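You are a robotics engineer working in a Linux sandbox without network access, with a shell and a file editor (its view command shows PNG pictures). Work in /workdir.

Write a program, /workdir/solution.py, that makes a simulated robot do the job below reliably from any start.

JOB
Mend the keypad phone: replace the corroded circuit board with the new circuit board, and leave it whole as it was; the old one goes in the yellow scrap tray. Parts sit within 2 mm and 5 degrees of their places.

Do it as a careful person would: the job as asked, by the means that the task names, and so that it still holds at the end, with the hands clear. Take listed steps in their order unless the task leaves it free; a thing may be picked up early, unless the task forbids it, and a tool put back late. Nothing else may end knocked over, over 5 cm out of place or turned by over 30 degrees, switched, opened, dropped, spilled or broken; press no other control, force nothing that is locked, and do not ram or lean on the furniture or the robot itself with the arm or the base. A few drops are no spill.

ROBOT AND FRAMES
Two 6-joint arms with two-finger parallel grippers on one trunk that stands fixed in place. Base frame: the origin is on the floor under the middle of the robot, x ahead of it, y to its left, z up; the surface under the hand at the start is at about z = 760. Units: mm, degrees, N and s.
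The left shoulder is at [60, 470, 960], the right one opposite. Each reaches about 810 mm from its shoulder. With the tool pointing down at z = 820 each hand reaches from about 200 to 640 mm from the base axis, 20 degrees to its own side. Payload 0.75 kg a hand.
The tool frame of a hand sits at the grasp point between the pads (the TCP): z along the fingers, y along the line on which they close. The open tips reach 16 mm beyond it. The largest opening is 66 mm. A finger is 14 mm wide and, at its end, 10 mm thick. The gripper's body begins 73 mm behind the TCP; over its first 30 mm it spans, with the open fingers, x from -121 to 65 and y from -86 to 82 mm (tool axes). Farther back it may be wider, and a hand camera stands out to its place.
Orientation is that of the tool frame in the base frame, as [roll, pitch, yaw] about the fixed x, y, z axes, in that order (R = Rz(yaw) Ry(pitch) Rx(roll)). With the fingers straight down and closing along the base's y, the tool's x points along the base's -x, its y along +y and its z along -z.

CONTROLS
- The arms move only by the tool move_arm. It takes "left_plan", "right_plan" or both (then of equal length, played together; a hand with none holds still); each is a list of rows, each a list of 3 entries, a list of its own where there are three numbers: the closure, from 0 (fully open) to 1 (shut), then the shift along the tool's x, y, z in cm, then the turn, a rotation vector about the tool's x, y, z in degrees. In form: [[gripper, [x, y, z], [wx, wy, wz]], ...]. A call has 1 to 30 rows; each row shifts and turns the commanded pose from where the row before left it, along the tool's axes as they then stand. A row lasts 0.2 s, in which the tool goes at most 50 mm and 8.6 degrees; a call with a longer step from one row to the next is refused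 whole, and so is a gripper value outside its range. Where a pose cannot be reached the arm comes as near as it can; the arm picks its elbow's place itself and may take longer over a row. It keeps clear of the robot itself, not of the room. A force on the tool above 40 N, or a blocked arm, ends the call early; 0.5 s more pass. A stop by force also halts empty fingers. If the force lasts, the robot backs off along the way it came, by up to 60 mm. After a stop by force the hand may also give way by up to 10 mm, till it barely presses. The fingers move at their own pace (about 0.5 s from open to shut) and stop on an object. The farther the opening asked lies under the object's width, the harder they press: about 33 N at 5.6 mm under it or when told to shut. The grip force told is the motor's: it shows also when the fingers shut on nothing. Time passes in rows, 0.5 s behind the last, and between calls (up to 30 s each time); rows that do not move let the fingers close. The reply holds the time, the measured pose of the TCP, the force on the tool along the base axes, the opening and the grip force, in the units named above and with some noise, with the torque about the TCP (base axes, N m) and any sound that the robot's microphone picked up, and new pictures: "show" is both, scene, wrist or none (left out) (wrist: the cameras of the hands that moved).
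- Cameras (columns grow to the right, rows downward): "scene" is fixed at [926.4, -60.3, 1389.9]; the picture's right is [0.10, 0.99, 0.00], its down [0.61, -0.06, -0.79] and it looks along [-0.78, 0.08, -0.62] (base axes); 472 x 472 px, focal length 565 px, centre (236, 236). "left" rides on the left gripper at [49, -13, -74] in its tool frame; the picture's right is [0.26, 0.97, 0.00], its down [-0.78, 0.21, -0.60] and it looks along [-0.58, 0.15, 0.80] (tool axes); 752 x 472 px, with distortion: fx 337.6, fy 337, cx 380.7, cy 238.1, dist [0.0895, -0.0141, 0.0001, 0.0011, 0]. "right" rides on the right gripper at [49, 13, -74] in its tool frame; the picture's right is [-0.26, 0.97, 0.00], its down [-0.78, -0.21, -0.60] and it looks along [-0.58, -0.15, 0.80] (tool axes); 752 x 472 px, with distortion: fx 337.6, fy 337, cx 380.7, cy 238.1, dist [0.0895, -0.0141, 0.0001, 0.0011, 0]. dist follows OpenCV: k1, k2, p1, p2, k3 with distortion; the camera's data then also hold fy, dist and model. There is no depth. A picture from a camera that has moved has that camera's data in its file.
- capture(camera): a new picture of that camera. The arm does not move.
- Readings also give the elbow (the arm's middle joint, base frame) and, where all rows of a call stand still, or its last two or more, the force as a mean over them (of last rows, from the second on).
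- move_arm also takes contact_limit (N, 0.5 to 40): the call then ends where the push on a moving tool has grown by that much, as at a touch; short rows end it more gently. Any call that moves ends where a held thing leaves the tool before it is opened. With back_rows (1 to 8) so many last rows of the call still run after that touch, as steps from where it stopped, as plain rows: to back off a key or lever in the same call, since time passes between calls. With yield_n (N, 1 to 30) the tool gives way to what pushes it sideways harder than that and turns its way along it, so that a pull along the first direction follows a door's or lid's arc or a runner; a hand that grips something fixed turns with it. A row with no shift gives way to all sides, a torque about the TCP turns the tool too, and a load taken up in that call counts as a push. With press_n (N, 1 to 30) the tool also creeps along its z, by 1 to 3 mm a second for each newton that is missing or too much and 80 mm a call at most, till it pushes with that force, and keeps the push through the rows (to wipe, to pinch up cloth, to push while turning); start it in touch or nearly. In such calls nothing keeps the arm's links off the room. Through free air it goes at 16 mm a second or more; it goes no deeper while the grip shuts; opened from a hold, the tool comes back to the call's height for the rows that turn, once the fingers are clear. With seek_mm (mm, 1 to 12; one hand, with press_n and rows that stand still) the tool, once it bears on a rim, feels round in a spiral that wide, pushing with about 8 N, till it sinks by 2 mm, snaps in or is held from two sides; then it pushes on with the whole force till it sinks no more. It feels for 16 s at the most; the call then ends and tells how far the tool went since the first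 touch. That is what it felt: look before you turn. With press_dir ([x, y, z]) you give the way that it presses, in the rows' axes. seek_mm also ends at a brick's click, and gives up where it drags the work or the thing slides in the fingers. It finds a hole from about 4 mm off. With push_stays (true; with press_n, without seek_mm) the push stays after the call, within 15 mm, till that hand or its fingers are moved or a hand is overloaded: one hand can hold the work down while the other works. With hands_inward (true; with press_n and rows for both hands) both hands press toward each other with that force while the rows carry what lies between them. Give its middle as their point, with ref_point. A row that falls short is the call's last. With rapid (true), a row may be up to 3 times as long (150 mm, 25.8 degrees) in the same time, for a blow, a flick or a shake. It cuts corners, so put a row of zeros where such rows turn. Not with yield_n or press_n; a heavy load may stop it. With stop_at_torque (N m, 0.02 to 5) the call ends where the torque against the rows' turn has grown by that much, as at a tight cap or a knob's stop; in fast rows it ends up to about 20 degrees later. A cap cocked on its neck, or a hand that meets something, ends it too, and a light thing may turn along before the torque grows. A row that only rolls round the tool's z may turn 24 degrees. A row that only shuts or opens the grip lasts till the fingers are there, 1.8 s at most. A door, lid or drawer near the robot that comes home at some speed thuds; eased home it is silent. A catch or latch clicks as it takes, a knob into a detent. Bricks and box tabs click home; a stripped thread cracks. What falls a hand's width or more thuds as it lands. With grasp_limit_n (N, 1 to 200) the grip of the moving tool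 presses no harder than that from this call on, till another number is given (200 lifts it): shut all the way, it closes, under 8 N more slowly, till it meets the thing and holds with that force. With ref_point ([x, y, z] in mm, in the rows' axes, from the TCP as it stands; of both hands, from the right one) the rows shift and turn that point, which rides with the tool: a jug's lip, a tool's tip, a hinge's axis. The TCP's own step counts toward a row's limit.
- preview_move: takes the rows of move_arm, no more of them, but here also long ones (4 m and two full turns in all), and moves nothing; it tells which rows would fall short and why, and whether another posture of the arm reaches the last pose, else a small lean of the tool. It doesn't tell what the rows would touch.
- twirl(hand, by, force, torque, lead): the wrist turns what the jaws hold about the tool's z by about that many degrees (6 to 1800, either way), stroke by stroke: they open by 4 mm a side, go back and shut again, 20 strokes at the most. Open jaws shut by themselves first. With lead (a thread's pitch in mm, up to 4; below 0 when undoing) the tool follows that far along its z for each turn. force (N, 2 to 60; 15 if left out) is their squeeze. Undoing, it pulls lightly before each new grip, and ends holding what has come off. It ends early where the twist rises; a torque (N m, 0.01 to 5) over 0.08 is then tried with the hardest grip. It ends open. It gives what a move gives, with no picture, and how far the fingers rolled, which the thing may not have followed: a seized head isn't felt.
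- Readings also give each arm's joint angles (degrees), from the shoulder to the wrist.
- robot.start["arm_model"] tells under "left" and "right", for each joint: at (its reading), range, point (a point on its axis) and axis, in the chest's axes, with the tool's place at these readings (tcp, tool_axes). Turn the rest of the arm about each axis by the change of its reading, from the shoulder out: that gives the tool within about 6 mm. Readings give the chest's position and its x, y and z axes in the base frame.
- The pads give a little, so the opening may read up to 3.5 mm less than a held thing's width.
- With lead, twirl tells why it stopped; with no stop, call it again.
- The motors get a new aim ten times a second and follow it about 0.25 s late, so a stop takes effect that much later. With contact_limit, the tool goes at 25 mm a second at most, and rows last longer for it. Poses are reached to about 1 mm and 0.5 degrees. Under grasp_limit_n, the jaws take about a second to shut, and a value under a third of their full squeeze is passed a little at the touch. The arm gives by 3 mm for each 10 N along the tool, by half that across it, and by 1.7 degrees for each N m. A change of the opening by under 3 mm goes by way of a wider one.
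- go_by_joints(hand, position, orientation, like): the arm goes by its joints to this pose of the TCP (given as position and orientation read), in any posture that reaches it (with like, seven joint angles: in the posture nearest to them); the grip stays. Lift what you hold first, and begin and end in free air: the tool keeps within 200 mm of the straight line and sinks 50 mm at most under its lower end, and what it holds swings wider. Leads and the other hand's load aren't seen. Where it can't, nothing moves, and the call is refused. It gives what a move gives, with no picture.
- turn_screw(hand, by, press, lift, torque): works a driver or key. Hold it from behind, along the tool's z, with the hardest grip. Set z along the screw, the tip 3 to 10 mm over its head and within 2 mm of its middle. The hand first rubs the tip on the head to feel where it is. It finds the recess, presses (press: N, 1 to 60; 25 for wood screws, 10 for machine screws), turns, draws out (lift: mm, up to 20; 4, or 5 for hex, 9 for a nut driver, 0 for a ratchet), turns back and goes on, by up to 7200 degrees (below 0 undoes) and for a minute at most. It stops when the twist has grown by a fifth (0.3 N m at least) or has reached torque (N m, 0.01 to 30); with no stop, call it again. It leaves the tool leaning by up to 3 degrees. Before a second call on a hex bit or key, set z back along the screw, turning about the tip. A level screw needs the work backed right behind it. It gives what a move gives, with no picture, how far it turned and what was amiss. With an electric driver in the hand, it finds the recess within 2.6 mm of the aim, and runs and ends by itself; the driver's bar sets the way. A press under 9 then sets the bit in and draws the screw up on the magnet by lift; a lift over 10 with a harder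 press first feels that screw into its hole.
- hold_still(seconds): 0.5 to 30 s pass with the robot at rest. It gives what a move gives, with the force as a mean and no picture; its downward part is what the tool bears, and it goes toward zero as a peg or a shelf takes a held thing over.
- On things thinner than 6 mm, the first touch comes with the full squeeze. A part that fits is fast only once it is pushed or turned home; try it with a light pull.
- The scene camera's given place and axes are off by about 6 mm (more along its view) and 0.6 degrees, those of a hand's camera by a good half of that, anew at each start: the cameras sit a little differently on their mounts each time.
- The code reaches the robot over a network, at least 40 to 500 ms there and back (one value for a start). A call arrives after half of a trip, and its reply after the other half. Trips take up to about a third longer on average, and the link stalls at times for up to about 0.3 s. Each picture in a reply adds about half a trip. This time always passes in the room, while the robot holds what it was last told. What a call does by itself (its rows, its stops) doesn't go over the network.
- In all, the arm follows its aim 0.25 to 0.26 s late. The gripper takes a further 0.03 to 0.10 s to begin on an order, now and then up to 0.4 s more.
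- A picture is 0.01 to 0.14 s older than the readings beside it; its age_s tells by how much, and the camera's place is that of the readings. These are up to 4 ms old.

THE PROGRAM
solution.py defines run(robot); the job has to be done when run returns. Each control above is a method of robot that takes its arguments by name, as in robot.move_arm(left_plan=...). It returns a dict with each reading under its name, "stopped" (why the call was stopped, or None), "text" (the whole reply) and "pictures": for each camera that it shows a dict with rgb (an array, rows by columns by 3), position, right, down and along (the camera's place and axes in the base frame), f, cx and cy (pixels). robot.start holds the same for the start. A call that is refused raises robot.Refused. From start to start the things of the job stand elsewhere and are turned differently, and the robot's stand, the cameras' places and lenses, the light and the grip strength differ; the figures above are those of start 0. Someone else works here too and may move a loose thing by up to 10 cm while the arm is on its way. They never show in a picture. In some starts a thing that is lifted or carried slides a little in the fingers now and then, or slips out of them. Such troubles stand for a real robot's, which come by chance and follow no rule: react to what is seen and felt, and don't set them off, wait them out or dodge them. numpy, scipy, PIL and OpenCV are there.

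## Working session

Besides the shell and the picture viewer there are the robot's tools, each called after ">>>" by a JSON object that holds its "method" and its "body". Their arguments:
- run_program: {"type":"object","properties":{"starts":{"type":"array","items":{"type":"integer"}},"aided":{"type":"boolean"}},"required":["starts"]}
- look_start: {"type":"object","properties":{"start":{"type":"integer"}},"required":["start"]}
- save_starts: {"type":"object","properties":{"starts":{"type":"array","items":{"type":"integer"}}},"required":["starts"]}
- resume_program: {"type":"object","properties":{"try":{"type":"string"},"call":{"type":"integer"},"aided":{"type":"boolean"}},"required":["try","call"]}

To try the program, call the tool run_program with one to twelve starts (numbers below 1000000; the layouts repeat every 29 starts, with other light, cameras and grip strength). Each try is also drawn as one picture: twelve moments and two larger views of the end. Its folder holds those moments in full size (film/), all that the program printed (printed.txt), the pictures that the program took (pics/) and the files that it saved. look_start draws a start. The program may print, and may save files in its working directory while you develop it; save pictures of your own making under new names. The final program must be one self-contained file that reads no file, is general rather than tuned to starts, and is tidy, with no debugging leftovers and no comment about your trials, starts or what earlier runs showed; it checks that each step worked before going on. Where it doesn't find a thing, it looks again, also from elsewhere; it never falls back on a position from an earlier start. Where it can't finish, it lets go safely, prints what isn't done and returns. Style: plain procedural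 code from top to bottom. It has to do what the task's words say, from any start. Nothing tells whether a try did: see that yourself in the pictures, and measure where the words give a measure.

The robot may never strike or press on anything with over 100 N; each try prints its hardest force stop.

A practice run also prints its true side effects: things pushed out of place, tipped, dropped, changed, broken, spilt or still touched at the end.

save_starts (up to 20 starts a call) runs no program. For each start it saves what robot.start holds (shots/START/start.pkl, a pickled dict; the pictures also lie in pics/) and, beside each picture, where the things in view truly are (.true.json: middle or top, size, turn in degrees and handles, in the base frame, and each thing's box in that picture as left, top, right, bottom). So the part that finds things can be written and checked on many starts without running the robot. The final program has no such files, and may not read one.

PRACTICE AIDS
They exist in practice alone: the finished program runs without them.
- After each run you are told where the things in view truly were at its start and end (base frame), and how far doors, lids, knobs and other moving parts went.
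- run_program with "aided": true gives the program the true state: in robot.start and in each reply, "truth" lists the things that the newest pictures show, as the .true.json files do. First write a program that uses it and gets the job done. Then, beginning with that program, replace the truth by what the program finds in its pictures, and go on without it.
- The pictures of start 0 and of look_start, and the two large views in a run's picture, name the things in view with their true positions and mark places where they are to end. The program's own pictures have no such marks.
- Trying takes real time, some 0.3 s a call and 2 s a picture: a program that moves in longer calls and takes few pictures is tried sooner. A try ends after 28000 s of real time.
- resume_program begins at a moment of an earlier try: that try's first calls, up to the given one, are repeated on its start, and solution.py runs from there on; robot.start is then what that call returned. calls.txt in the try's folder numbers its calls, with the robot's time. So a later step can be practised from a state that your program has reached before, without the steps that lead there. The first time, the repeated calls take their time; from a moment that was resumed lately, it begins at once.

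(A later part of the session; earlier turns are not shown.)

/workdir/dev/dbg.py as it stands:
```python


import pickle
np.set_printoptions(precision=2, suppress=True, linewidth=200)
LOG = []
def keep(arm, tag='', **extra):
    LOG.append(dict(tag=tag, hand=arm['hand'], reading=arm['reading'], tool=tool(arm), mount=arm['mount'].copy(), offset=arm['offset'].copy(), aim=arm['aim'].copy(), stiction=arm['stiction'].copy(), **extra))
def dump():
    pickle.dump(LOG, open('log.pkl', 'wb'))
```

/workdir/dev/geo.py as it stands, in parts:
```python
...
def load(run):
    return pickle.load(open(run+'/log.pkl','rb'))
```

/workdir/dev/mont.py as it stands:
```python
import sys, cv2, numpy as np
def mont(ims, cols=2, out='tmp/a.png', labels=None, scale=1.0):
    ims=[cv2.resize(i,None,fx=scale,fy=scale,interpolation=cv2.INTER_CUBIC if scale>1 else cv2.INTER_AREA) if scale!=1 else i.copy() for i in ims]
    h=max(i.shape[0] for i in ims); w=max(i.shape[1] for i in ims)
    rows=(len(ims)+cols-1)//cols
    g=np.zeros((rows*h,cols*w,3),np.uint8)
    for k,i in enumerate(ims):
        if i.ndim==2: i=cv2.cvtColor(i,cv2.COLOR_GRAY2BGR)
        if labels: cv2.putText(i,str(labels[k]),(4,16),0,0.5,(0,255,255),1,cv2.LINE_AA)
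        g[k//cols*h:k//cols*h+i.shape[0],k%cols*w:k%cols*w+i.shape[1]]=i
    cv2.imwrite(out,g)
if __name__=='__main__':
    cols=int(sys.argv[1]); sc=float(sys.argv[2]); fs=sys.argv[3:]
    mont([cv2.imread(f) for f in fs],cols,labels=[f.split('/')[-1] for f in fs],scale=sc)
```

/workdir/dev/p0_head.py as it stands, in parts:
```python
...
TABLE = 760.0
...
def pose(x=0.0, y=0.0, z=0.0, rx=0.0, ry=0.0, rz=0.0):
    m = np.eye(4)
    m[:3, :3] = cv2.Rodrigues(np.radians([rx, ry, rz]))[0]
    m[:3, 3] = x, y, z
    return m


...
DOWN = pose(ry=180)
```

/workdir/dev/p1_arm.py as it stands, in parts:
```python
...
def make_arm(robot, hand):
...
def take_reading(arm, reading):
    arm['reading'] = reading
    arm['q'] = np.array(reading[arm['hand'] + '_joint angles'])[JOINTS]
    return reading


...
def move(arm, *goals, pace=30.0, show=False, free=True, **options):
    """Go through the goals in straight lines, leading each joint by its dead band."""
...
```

View /workdir/tmp/a.png

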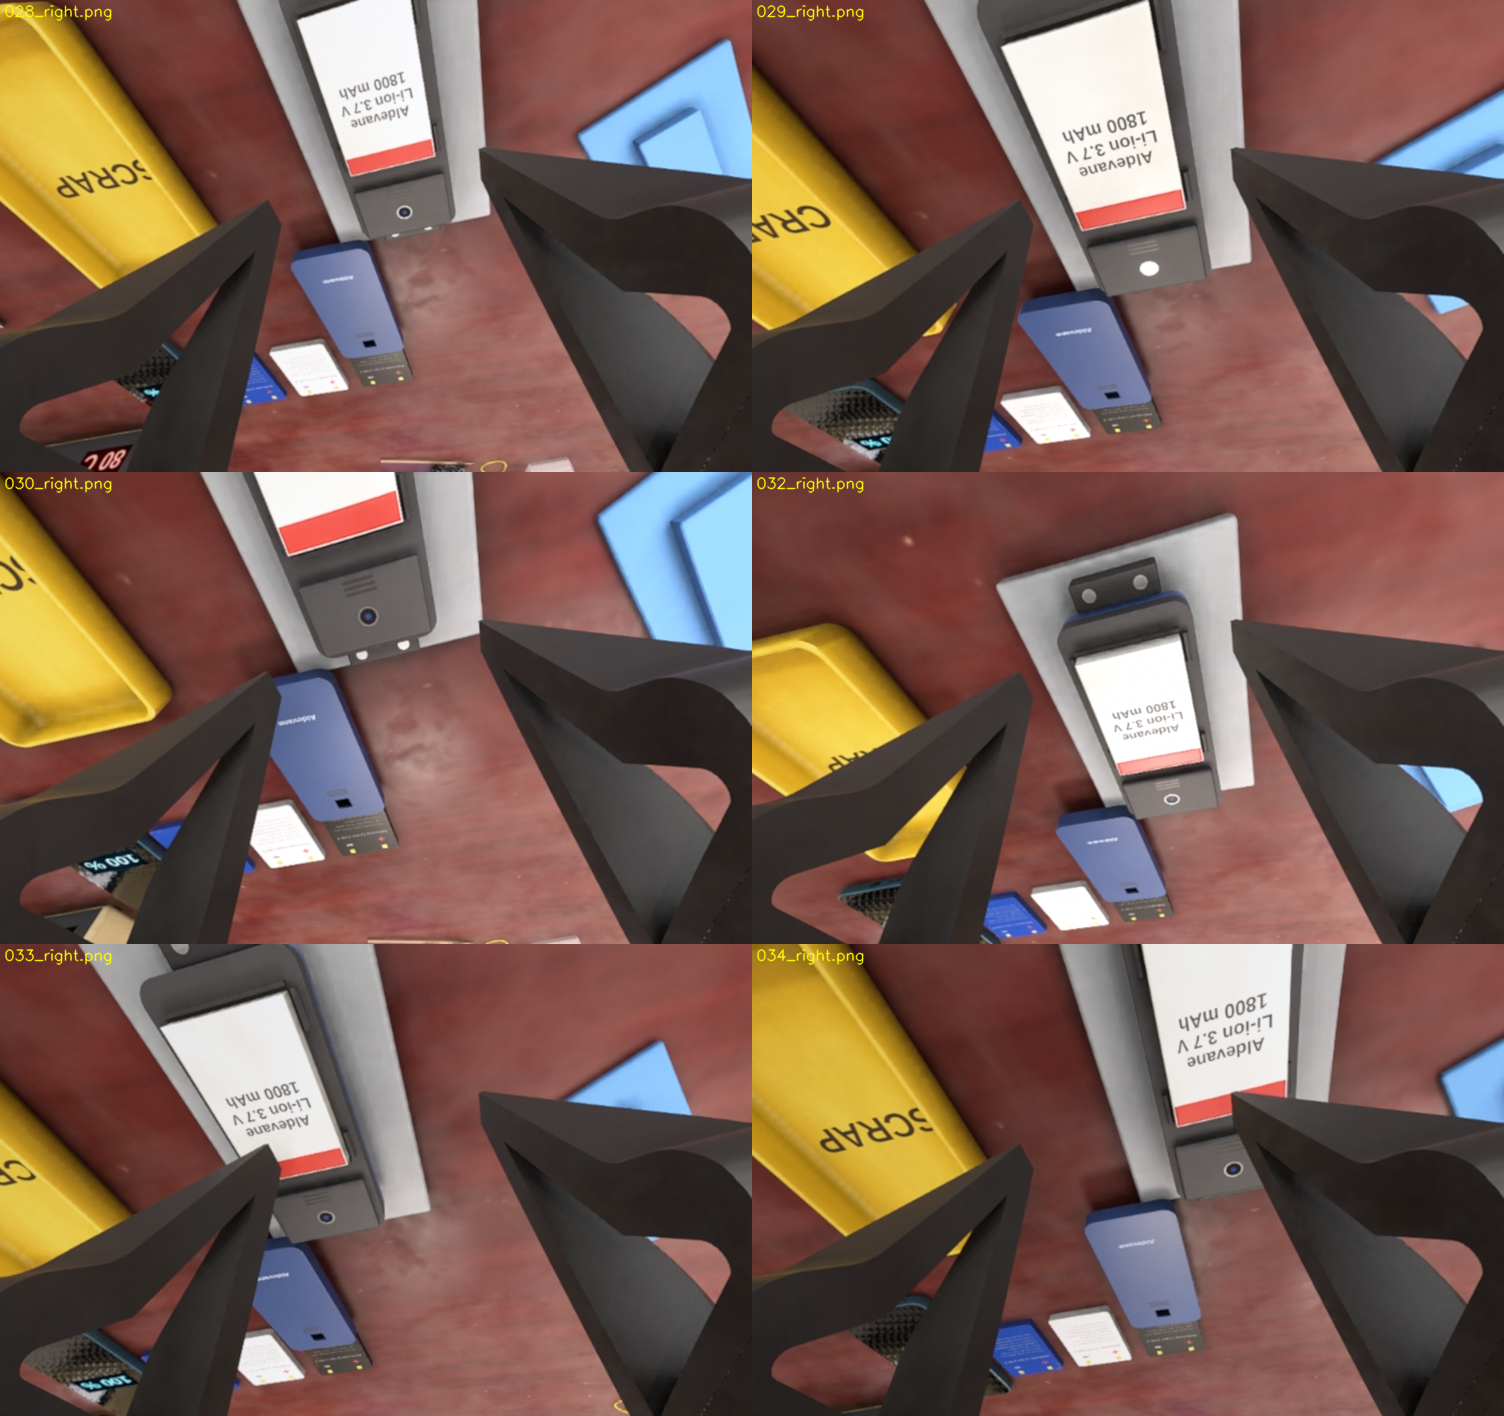

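View /workdir/runs/009_start0/film.png

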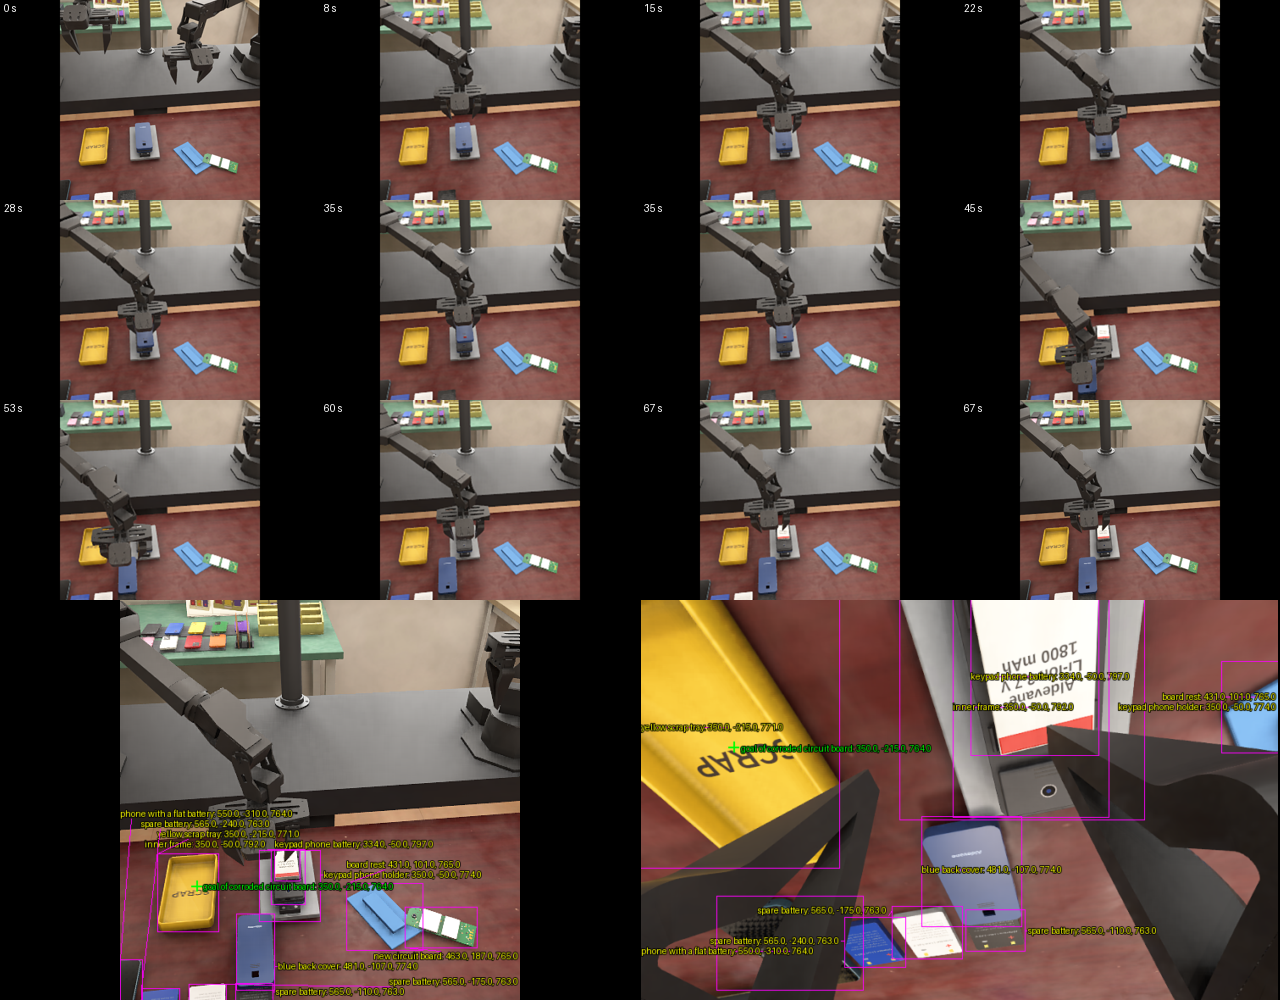

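```bash
cd /workdir; cat > tmp/q.py <<'EOF'
import sys; sys.path.insert(0,'dev')
from geo import *
L=load('runs/009_start0')
J=[0,1,3,4,5,6]
pt=0
for l in L:
    r=l['reading']; q=np.array(r['right_joint angles'])[J]
    print('%-7s'%l['tag'], 'dt %.1f'%(r['time']-pt), 'q',q, 'aim-q',(l['aim']-q).round(2),'st',l['stiction'].round(2)); pt=r['time']
r=L[-1]['reading']
print([t for t in r['truth'] if 'cover' in t['name'] or 'keypad' in t['name'] or 'frame' in t['name']])
for s in (0,):
    rec=pickle.load(open('runs/008_start%d/log.pkl'%s,'rb'))
    pt=0
    for t,c,m in rec:
        print('%.1f'%(t-pt),c.round(2),m.round(2),(m-c).round(2)); pt=t
EOF
python3 tmp/q.py
```

```text
first   dt 7.2 q [55.3 34.5 71.4 -0.1 73.5 55.6] aim-q [ 0.2   0.73 -0.43  0.14 -0.38  0.31] st [0.2  1.51 0.59 0.3  0.22 0.33]
servo   dt 3.6 q [55.3 38.7 73.6  0.4 68.5 52.7] aim-q [ 0.07  0.57  0.83  0.29 -0.58 -0.19] st [0.2  1.47 0.62 0.29 0.23 0.23]
servo   dt 3.2 q [55.3 40.1 74.4 -0.5 65.9 53.3] aim-q [ 0.05  0.58  1.01 -0.04 -0.67  0.16] st [0.2  1.46 0.67 0.11 0.24 0.19]
servo   dt 2.3 q [55.3 40.6 74.6  0.2 64.6 53. ] aim-q [ 0.04  0.64  1.08  0.09 -0.6  -0.11] st [0.2  1.46 0.7  0.1  0.24 0.16]
servo   dt 2.2 q [55.3 41.  75.3  0.3 63.6 53. ] aim-q [ 0.08  0.72  0.91 -0.06 -0.52  0.25] st [0.2  1.46 0.7  0.1  0.24 0.19]
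grip    dt 2.8 q [55.2 41.  75.3  0.3 63.4 53.4] aim-q [ 0.18  0.72  0.91 -0.06 -0.32 -0.15] st [0.2  1.46 0.7  0.1  0.24 0.19]
lift3   dt 1.8 q [55.1 40.3 74.6  0.4 63.8 53.3] aim-q [ 0.28 -1.84  0.09 -0.16  0.03 -0.05] st [0.2  1.46 0.7  0.1  0.24 0.19]
lift6   dt 2.6 q [55.  40.4 75.6  0.4 63.8 53.2] aim-q [ 0.4   0.71  0.36 -0.2   0.43  0.39] st [0.2  1.46 0.7  0.1  0.24 0.19]
lift9   dt 1.8 q [55.  40.  74.1  0.5 64.6 53.2] aim-q [ 0.4  -2.08  0.34 -0.3   0.02  0.4 ] st [0.2  1.46 0.7  0.1  0.24 0.19]
lift12  dt 2.1 q [55.1 39.6 74.5  0.4 65.1 53.3] aim-q [ 0.3  -1.95  1.2  -0.2  -0.08  0.3 ] st [0.2  1.46 0.7  0.1  0.24 0.19]
lift16  dt 1.6 q [55.2 39.4 74.9  0.4 65.2 53.4] aim-q [ 0.2  -1.78  0.61 -0.21  0.36  0.2 ] st [0.2  1.46 0.7  0.1  0.24 0.19]
lift20  dt 1.6 q [55.3 38.5 74.4  0.2 65.5 53.6] aim-q [ 0.1  -1.54 -0.48 -0.01  0.6   0.  ] st [0.2  1.46 0.7  0.1  0.24 0.19]
lift30  dt 2.1 q [55.1 37.9 73.5  0.5 67.  53.3] aim-q [-0.1  -1.76 -0.13 -0.11  0.47 -0.07] st [0.2  1.46 0.7  0.1  0.24 0.19]
lift45  dt 2.0 q [55.1 36.4 72.9  0.4 68.9 53.4] aim-q [ 0.3  -1.42 -0.49 -0.21  0.69  0.22] st [0.2  1.46 0.7  0.1  0.24 0.19]
aside   dt 2.2 q [51.9 22.7 94.   0.3 62.2 50.2] aim-q [-0.17 -1.85  0.82 -0.1  -0.39 -0.17] st [0.18 1.07 0.68 0.1  0.23 0.18]
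down    dt 5.8 q [40.5 52.5 58.2  0.8 68.9 38.6] aim-q [-0.18  0.29  0.91 -0.59 -0.46 -0.18] st [0.18 1.08 0.69 0.1  0.24 0.18]
down    dt 2.2 q [40.4 52.6 58.2  1.  68.6 38.6] aim-q [-0.11  0.75  1.38 -0.79 -1.03  0.26] st [0.18 1.08 0.69 0.1  0.24 0.18]
open    dt 3.0 q [40.4 52.6 58.1  1.  68.8 38.6] aim-q [-0.11  0.75  1.48 -0.79 -1.23  0.26] st [0.18 1.08 0.69 0.1  0.24 0.18]
up      dt 2.3 q [40.6 48.1 53.   0.8 78.7 39. ] aim-q [ 0.13 -2.26  0.08 -0.13 -0.2   0.09] st [0.14 1.39 0.25 0.12 0.05 0.12]
look    dt 2.6 q [55.2 36.  73.2 -0.4 70.7 53.1] aim-q [ 0.17 -2.14  0.24 -0.06 -0.13  0.13] st [0.15 1.37 0.12 0.1  0.05 0.12]
look    dt 2.8 q [55.7 40.  74.2 -0.2 65.7 53.4] aim-q [ 0.07  0.36  0.46  0.21 -0.26  0.06] st [0.15 1.22 0.14 0.19 0.05 0.12]
look    dt 2.0 q [51.2 44.5 61.7  0.2 73.8 49.3] aim-q [-0.2   0.37  0.07  0.16 -0.12 -0.26] st [0.18 1.21 0.13 0.18 0.07 0.21]
look    dt 2.5 q [60.4 34.2 83.4 -0.2 62.  58.2] aim-q [ 0.16 -1.93  0.38 -0.13 -0.35  0.18] st [0.17 1.16 0.16 0.15 0.12 0.19]
look    dt 2.2 q [57.8 44.9 62.9  0.3 72.2 55.4] aim-q [-0.17  0.51 -0.34  0.1   0.11 -0.16] st [0.17 1.26 0.4  0.12 0.24 0.17]
look    dt 2.2 q [52.5 33.5 83.4  0.3 63.  50. ] aim-q [-0.15 -2.21  0.91 -0.16 -0.6  -0.12] st [0.16 1.35 0.6  0.15 0.35 0.16]
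[{'name': 'keypad phone battery', 'centre': [334.0, -50.0, 797.0], 'size': [40.0, 62.0, 8.0], 'yaw': -90.0, 'tilt': 0, 'foot_top_z': [793.0, 801.0]}, {'name': 'inner frame', 'centre': [350.0, -50.0, 792.0], 'size': [52.0, 118.0, 11.0], 'yaw': -90.0, 'tilt': 0, 'foot_top_z': [786.0, 797.0]}, {'name': 'blue back cover', 'centre': [481.0, -107.0, 774.0], 'size': [53.0, 119.0, 9.0], 'yaw': -90.0, 'tilt': 3, 'foot_top_z': [765.0, 782.0]}, {'name': 'keypad phone holder', 'centre': [350.0, -50.0, 774.0], 'size': [96.0, 150.0, 28.0], 'yaw': -90.0, 'tilt': 0, 'foot_top_z': [760.0, 788.0]}]
7.4 [0. 0. 0. 0. 0. 0.] [ 0.   0.   0.  -0.1  0.4 -0.4] [ 0.   0.   0.  -0.1  0.4 -0.4]
1.2 [0.06 0.2  0.11 0.07 0.08 0.08] [ 0.   0.   0.1  0.   0.4 -0.4] [-0.06 -0.2  -0.01 -0.07  0.32 -0.48]
1.2 [0.12 0.4  0.22 0.14 0.16 0.16] [ 0.   0.   0.1  0.   0.6 -0.4] [-0.12 -0.4  -0.12 -0.14  0.44 -0.56]
1.2 [0.18 0.6  0.33 0.21 0.24 0.24] [ 0.   0.   0.1  0.   0.6 -0.4] [-0.18 -0.6  -0.23 -0.21  0.36 -0.64]
1.3 [0.24 0.8  0.44 0.28 0.32 0.32] [ 0.1  0.   0.1  0.1  0.6 -0.4] [-0.14 -0.8  -0.34 -0.18  0.28 -0.72]
2.0 [0.3  1.   0.55 0.35 0.4  0.4 ] [ 0.1  0.1 -0.3  0.1  1.3 -0.4] [-0.2  -0.9  -0.85 -0.25  0.9  -0.8 ]
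1.3 [0.36 1.2  0.66 0.42 0.48 0.48] [ 0.1  0.3 -0.5  0.2  1.4  0. ] [-0.26 -0.9  -1.16 -0.22  0.92 -0.48]
1.2 [0.42 1.4  0.77 0.49 0.56 0.56] [ 0.3  0.7 -0.6  0.3  1.9  0.2] [-0.12 -0.7  -1.37 -0.19  1.34 -0.36]
1.2 [0.48 1.6  0.88 0.56 0.64 0.64] [ 0.4  1.  -0.6  0.4  2.   0.3] [-0.08 -0.6  -1.48 -0.16  1.36 -0.34]
1.2 [0.54 1.8  0.99 0.63 0.72 0.72] [ 0.5  1.2 -0.7  0.5  2.   0.3] [-0.04 -0.6  -1.69 -0.13  1.28 -0.42]
1.2 [0.6 2.  1.1 0.7 0.8 0.8] [ 0.6  1.5 -0.7  0.6  2.2  0.4] [ 0.  -0.5 -1.8 -0.1  1.4 -0.4]
1.3 [0.54 1.8  0.99 0.63 0.72 0.72] [ 0.6  1.5 -0.7  0.6  2.2  0.4] [ 0.06 -0.3  -1.69 -0.03  1.48 -0.32]
1.3 [0.48 1.6  0.88 0.56 0.64 0.64] [ 0.6  1.6 -0.9  0.4  1.8  0.4] [ 0.12  0.   -1.78 -0.16  1.16 -0.24]
1.3 [0.42 1.4  0.77 0.49 0.56 0.56] [ 0.6  1.6 -1.   0.4  2.1  0.4] [ 0.18  0.2  -1.77 -0.09  1.54 -0.16]
1.1 [0.36 1.2  0.66 0.42 0.48 0.48] [ 0.6  1.6 -1.1  0.3  1.9  0.4] [ 0.24  0.4  -1.76 -0.12  1.42 -0.08]
1.2 [0.3  1.   0.55 0.35 0.4  0.4 ] [ 0.6  1.6 -1.3  0.2  2.1  0.4] [ 0.3   0.6  -1.85 -0.15  1.7  -0.  ]
1.2 [0.24 0.8  0.44 0.28 0.32 0.32] [ 0.6  1.6 -1.4  0.1  2.   0.4] [ 0.36  0.8  -1.84 -0.18  1.68  0.08]
1.2 [0.18 0.6  0.33 0.21 0.24 0.24] [ 0.5  1.6 -1.5  0.1  2.   0.3] [ 0.32  1.   -1.83 -0.11  1.76  0.06]
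1.2 [0.12 0.4  0.22 0.14 0.16 0.16] [ 0.4  1.5 -1.5  0.   1.7  0.3] [ 0.28  1.1  -1.72 -0.14  1.54  0.14]
1.2 [0.06 0.2  0.11 0.07 0.08 0.08] [ 0.4  1.5 -1.6 -0.1  1.7  0.3] [ 0.34  1.3  -1.71 -0.17  1.62  0.22]
1.1 [0. 0. 0. 0. 0. 0.] [ 0.4  1.5 -1.8 -0.1  1.5  0.3] [ 0.4  1.5 -1.8 -0.1  1.5  0.3]
1.2 [-0.06 -0.2  -0.11 -0.07 -0.08 -0.08] [ 0.3  1.5 -2.  -0.1  1.6  0.3] [ 0.36  1.7  -1.89 -0.03  1.68  0.38]
1.2 [-0.12 -0.4  -0.22 -0.14 -0.16 -0.16] [ 0.2  1.4 -2.1 -0.2  1.6 -0.3] [ 0.32  1.8  -1.88 -0.06  1.76 -0.14]
1.2 [-0.18 -0.6  -0.33 -0.21 -0.24 -0.24] [ 0.2  1.4 -2.1 -0.5  1.6 -0.3] [ 0.38  2.   -1.77 -0.29  1.84 -0.06]
1.2 [-0.24 -0.8  -0.44 -0.28 -0.32 -0.32] [ 0.1  1.3 -2.3 -0.3  1.4 -0.5] [ 0.34  2.1  -1.86 -0.02  1.72 -0.18]
1.2 [-0.3  -1.   -0.55 -0.35 -0.4  -0.4 ] [ 0.1  0.8 -2.3 -0.4  1.1 -0.5] [ 0.4   1.8  -1.75 -0.05  1.5  -0.1 ]
1.2 [-0.36 -1.2  -0.66 -0.42 -0.48 -0.48] [-0.1  0.8 -2.7 -0.4  1.2 -0.6] [ 0.26  2.   -2.04  0.02  1.68 -0.12]
1.3 [-0.42 -1.4  -0.77 -0.49 -0.56 -0.56] [-0.3  0.7 -2.8 -0.4  1.3 -0.7] [ 0.12  2.1  -2.03  0.09  1.86 -0.14]
1.2 [-0.48 -1.6  -0.88 -0.56 -0.64 -0.64] [-0.3  0.5 -2.8 -0.7  1.2 -0.7] [ 0.18  2.1  -1.92 -0.14  1.84 -0.06]
1.2 [-0.54 -1.8  -0.99 -0.63 -0.72 -0.72] [-0.3  0.2 -2.9 -0.7  0.8 -0.7] [ 0.24  2.   -1.91 -0.07  1.52  0.02]
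1.2 [-0.6 -2.  -1.1 -0.7 -0.8 -0.8] [-0.3  0.1 -2.9 -0.7  0.9 -0.7] [ 0.3  2.1 -1.8 -0.   1.7  0.1]
1.2 [-0.54 -1.8  -0.99 -0.63 -0.72 -0.72] [-0.3  0.  -2.9 -0.8  0.8 -0.7] [ 0.24  1.8  -1.91 -0.17  1.52  0.02]
1.2 [-0.48 -1.6  -0.88 -0.56 -0.64 -0.64] [-0.3  0.  -2.6 -0.6  0.5 -0.7] [ 0.18  1.6  -1.72 -0.04  1.14 -0.06]
1.2 [-0.42 -1.4  -0.77 -0.49 -0.56 -0.56] [-0.4 -0.1 -2.4 -0.6  0.8 -0.7] [ 0.02  1.3  -1.63 -0.11  1.36 -0.14]
1.1 [-0.36 -1.2  -0.66 -0.42 -0.48 -0.48] [-0.3 -0.1 -2.4 -0.6  0.8 -0.7] [ 0.06  1.1  -1.74 -0.18  1.28 -0.22]
1.2 [-0.3  -1.   -0.55 -0.35 -0.4  -0.4 ] [-0.2 -0.2 -2.3 -0.7  0.8 -0.6] [ 0.1   0.8  -1.75 -0.35  1.2  -0.2 ]
1.2 [-0.24 -0.8  -0.44 -0.28 -0.32 -0.32] [-0.2 -0.2 -2.2 -0.5  0.8 -0.6] [ 0.04  0.6  -1.76 -0.22  1.12 -0.28]
1.2 [-0.18 -0.6  -0.33 -0.21 -0.24 -0.24] [-0.2 -0.2 -2.1 -0.5  1.1 -0.6] [-0.02  0.4  -1.77 -0.29  1.34 -0.36]
1.2 [-0.12 -0.4  -0.22 -0.14 -0.16 -0.16] [-0.2 -0.2 -2.  -0.5  1.1 -0.6] [-0.08  0.2  -1.78 -0.36  1.26 -0.44]
1.2 [-0.06 -0.2  -0.11 -0.07 -0.08 -0.08] [-0.2 -0.2 -2.  -0.2  1.1 -0.6] [-0.14  0.   -1.89 -0.13  1.18 -0.52]
1.2 [-0. -0. -0. -0. -0. -0.] [ 0.  -0.2 -1.8 -0.3  1.1 -0.4] [ 0.  -0.2 -1.8 -0.3  1.1 -0.4]
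1.2 [0.06 0.2  0.11 0.07 0.08 0.08] [ 0.  -0.2 -1.6 -0.2  1.2 -0.4] [-0.06 -0.4  -1.71 -0.27  1.12 -0.48]
2.0 [0.12 0.4  0.22 0.14 0.16 0.16] [ 0.  -0.2 -0.7 -0.1  1.2 -0.4] [-0.12 -0.6  -0.92 -0.24  1.04 -0.56]
1.3 [0.18 0.6  0.33 0.21 0.24 0.24] [ 0.  -0.2 -0.6  0.2  1.2 -0.4] [-0.18 -0.8  -0.93 -0.01  0.96 -0.64]
1.3 [0.24 0.8  0.44 0.28 0.32 0.32] [ 0.3 -0.2 -0.6  0.1  1.5 -0.1] [ 0.06 -1.   -1.04 -0.18  1.18 -0.42]
1.5 [0.3  1.   0.55 0.35 0.4  0.4 ] [ 0.4 -0.1 -0.5  0.2  1.5  0.2] [ 0.1  -1.1  -1.05 -0.15  1.1  -0.2 ]
1.2 [0.36 1.2  0.66 0.42 0.48 0.48] [ 0.6  0.1 -0.5  0.2  1.8  0.4] [ 0.24 -1.1  -1.16 -0.22  1.32 -0.08]
2.0 [0.42 1.4  0.77 0.49 0.56 0.56] [ 0.6  0.3 -0.5  0.3  1.6  0.4] [ 0.18 -1.1  -1.27 -0.19  1.04 -0.16]
1.2 [0.48 1.6  0.88 0.56 0.64 0.64] [ 0.7  0.6 -0.3  0.3  1.5  0.5] [ 0.22 -1.   -1.18 -0.26  0.86 -0.14]
2.0 [0.54 1.8  0.99 0.63 0.72 0.72] [0.8 0.7 0.1 0.3 1.4 0.5] [ 0.26 -1.1  -0.89 -0.33  0.68 -0.22]
1.1 [0.6 2.  1.1 0.7 0.8 0.8] [0.8 0.8 0.3 0.3 1.2 0.9] [ 0.2 -1.2 -0.8 -0.4  0.4  0.1]
1.6 [-0.6 -2.  -1.1 -0.7 -0.8 -0.8] [-0.2 -0.2 -1.9 -0.6  0.4 -0.7] [ 0.4  1.8 -0.8  0.1  1.2  0.1]
2.2 [0.6 2.  1.1 0.7 0.8 0.8] [ 1.1  1.3 -0.2  0.4  1.6  1.1] [ 0.5 -0.7 -1.3 -0.3  0.8  0.3]
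1.3 [-0.6 -2.  -1.1 -0.7 -0.8 -0.8] [ 0.  -0.4 -1.6 -0.7  0.1 -0.6] [ 0.6  1.6 -0.5 -0.   0.9  0.2]
1.4 [0.48 1.6  0.88 0.56 0.64 0.64] [ 0.7  0.7 -0.3  0.3  1.1  0.3] [ 0.22 -0.9  -1.18 -0.26  0.46 -0.34]
1.4 [-0.48 -1.6  -0.88 -0.56 -0.64 -0.64] [-0.1  0.3 -1.8 -0.5  0.3 -0.7] [ 0.38  1.9  -0.92  0.06  0.94 -0.06]
1.4 [0.48 1.6  0.88 0.56 0.64 0.64] [ 0.8  0.8 -0.2  0.   0.9  0.5] [ 0.32 -0.8  -1.08 -0.56  0.26 -0.14]
1.3 [-0.54 -1.8  -0.99 -0.63 -0.72 -0.72] [-0.1  0.2 -2.  -0.5  0.5 -0.7] [ 0.44  2.   -1.01  0.13  1.22  0.02]
1.4 [0.54 1.8  0.99 0.63 0.72 0.72] [ 0.5  1.4 -1.7  0.4  2.1  0.2] [-0.04 -0.4  -2.69 -0.23  1.38 -0.52]
3.0 [-0.6 -2.  -1.1 -0.7 -0.8 -0.8] [-0.2 -0.5 -1.5 -0.9  0.2 -0.6] [ 0.4  1.5 -0.4 -0.2  1.   0.2]
3.0 [0.6 2.  1.1 0.7 0.8 0.8] [0.8 0.8 0.  0.4 1.5 0.4] [ 0.2 -1.2 -1.1 -0.3  0.7 -0.4]
3.1 [-0.6 -2.  -1.1 -0.7 -0.8 -0.8] [-0.1 -0.6 -1.6 -0.7  0.1 -0.5] [ 0.5  1.4 -0.5 -0.   0.9  0.3]
3.7 [0.48 1.6  0.88 0.56 0.64 0.64] [0.6 0.5 0.  0.3 1.5 0.4] [ 0.12 -1.1  -0.88 -0.26  0.86 -0.24]
3.0 [-0.48 -1.6  -0.88 -0.56 -0.64 -0.64] [-0.1 -0.1 -1.5 -0.6  0.6 -0.8] [ 0.38  1.5  -0.62 -0.04  1.24 -0.16]
```

```bash
cd /workdir; cat > dev/e6.py <<'EOF'

def run(robot):
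    arms = {h: make_arm(robot, h) for h in ('left', 'right')}
    arm, other = arms['right'], arms['left']
    holder = pose(350, -50, TABLE)
    move(arm, holder @ pose(-20, 0, 130) @ DOWN)
    r = robot.preview_move(right_plan=[[0, [0, 0, 0], [0, 0, 0]]]); print({k: v for k, v in r.items() if k not in ('truth',)})
    r = robot.preview_move(right_plan=[[0, [-90, 0, 0], [0, 0, 0]]]); print(r['text'])
    rec = []
    def step(v, n=1, tag=''):
        r = robot.move_arm(right_plan=[[0, [x / 10 / n for x in v[:3]], [x / n for x in v[3:]]]] * n)
        take_reading(arm, r)
        rec.append((tag, v, r))
    for axis in (2, 0, 1):
        d = np.eye(6)[axis]
        for s in [2] * 10 + [-2] * 20 + [2] * 10:
            step((d * s).tolist(), tag=axis)
    pickle.dump((rec, {k: v for k, v in arm.items() if k not in ('robot', 'reading')}), open('log.pkl', 'wb'))
EOF
cd dev; cat p0_head.py p1_arm.py p2_fit.py dbg.py x1.py e6.py > ../solution.py
```

```text
(no output)
```

>>> {"method": "run_program", "body": {"starts": [0], "aided": true}}

```text
start 0: the program ran to its end; ended at 151 s after 123 calls; force stops 0; side effects: none; picture: runs/010_start0/film.png
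truly, at the start (base frame, mm): new circuit board middle [463.0, 187.0, 765.0], turned 151.0 degrees; inner frame middle [350.0, -50.0, 792.0], turned -90.0 degrees; blue back cover middle [350.0, -50.0, 798.0], turned -90.0 degrees; yellow scrap tray top [350.0, -215.0, 764.0], turned -90.0 degrees; board rest middle [431.0, 101.0, 765.0], turned -63.0 degrees; keypad phone holder middle [350.0, -50.0, 774.0], turned -90.0 degrees; yellow scrap tray middle [350.0, -215.0, 771.0], turned -90.0 degrees; spare battery middle [565.0, -110.0, 763.0], turned -90.0 degrees; charging plug middle [423.0, -380.0, 763.0], turned -90.0 degrees; spare battery middle [565.0, -175.0, 763.0], turned -90.0 degrees; spare battery middle [565.0, -240.0, 763.0], turned -90.0 degrees; phone with a flat battery middle [550.0, -310.0, 764.0], turned 90.0 degrees
truly, at the end (base frame, mm): new circuit board middle [463.0, 187.0, 765.0], turned 151.0 degrees; inner frame middle [350.0, -50.0, 792.0], turned -90.0 degrees; blue back cover middle [350.0, -50.0, 798.0], turned -90.0 degrees; yellow scrap tray top [350.0, -215.0, 764.0], turned -90.0 degrees; keypad phone holder middle [350.0, -50.0, 774.0], turned -90.0 degrees; yellow scrap tray middle [350.0, -215.0, 771.0], turned -90.0 degrees; board rest middle [431.0, 101.0, 765.0], turned -63.0 degrees; spare battery middle [565.0, -110.0, 763.0], turned -90.0 degrees; spare battery middle [565.0, -175.0, 763.0], turned -90.0 degrees; spare battery middle [565.0, -240.0, 763.0], turned -90.0 degrees; phone with a flat battery middle [550.0, -310.0, 764.0], turned 90.0 degrees; charging plug middle [423.0, -380.0, 763.0], turned -90.0 degrees; charging cable middle [391.0, -463.0, 763.0]
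{'stopped': None, 'text': 'every row is in reach', 'every row is in reach': '', 'pictures': {}}
right hand would fall short: row 1 (row 1: the arm is stretched; short by 753.0 mm and 0.0 degrees; no clear posture reaches the last pose from here)
```

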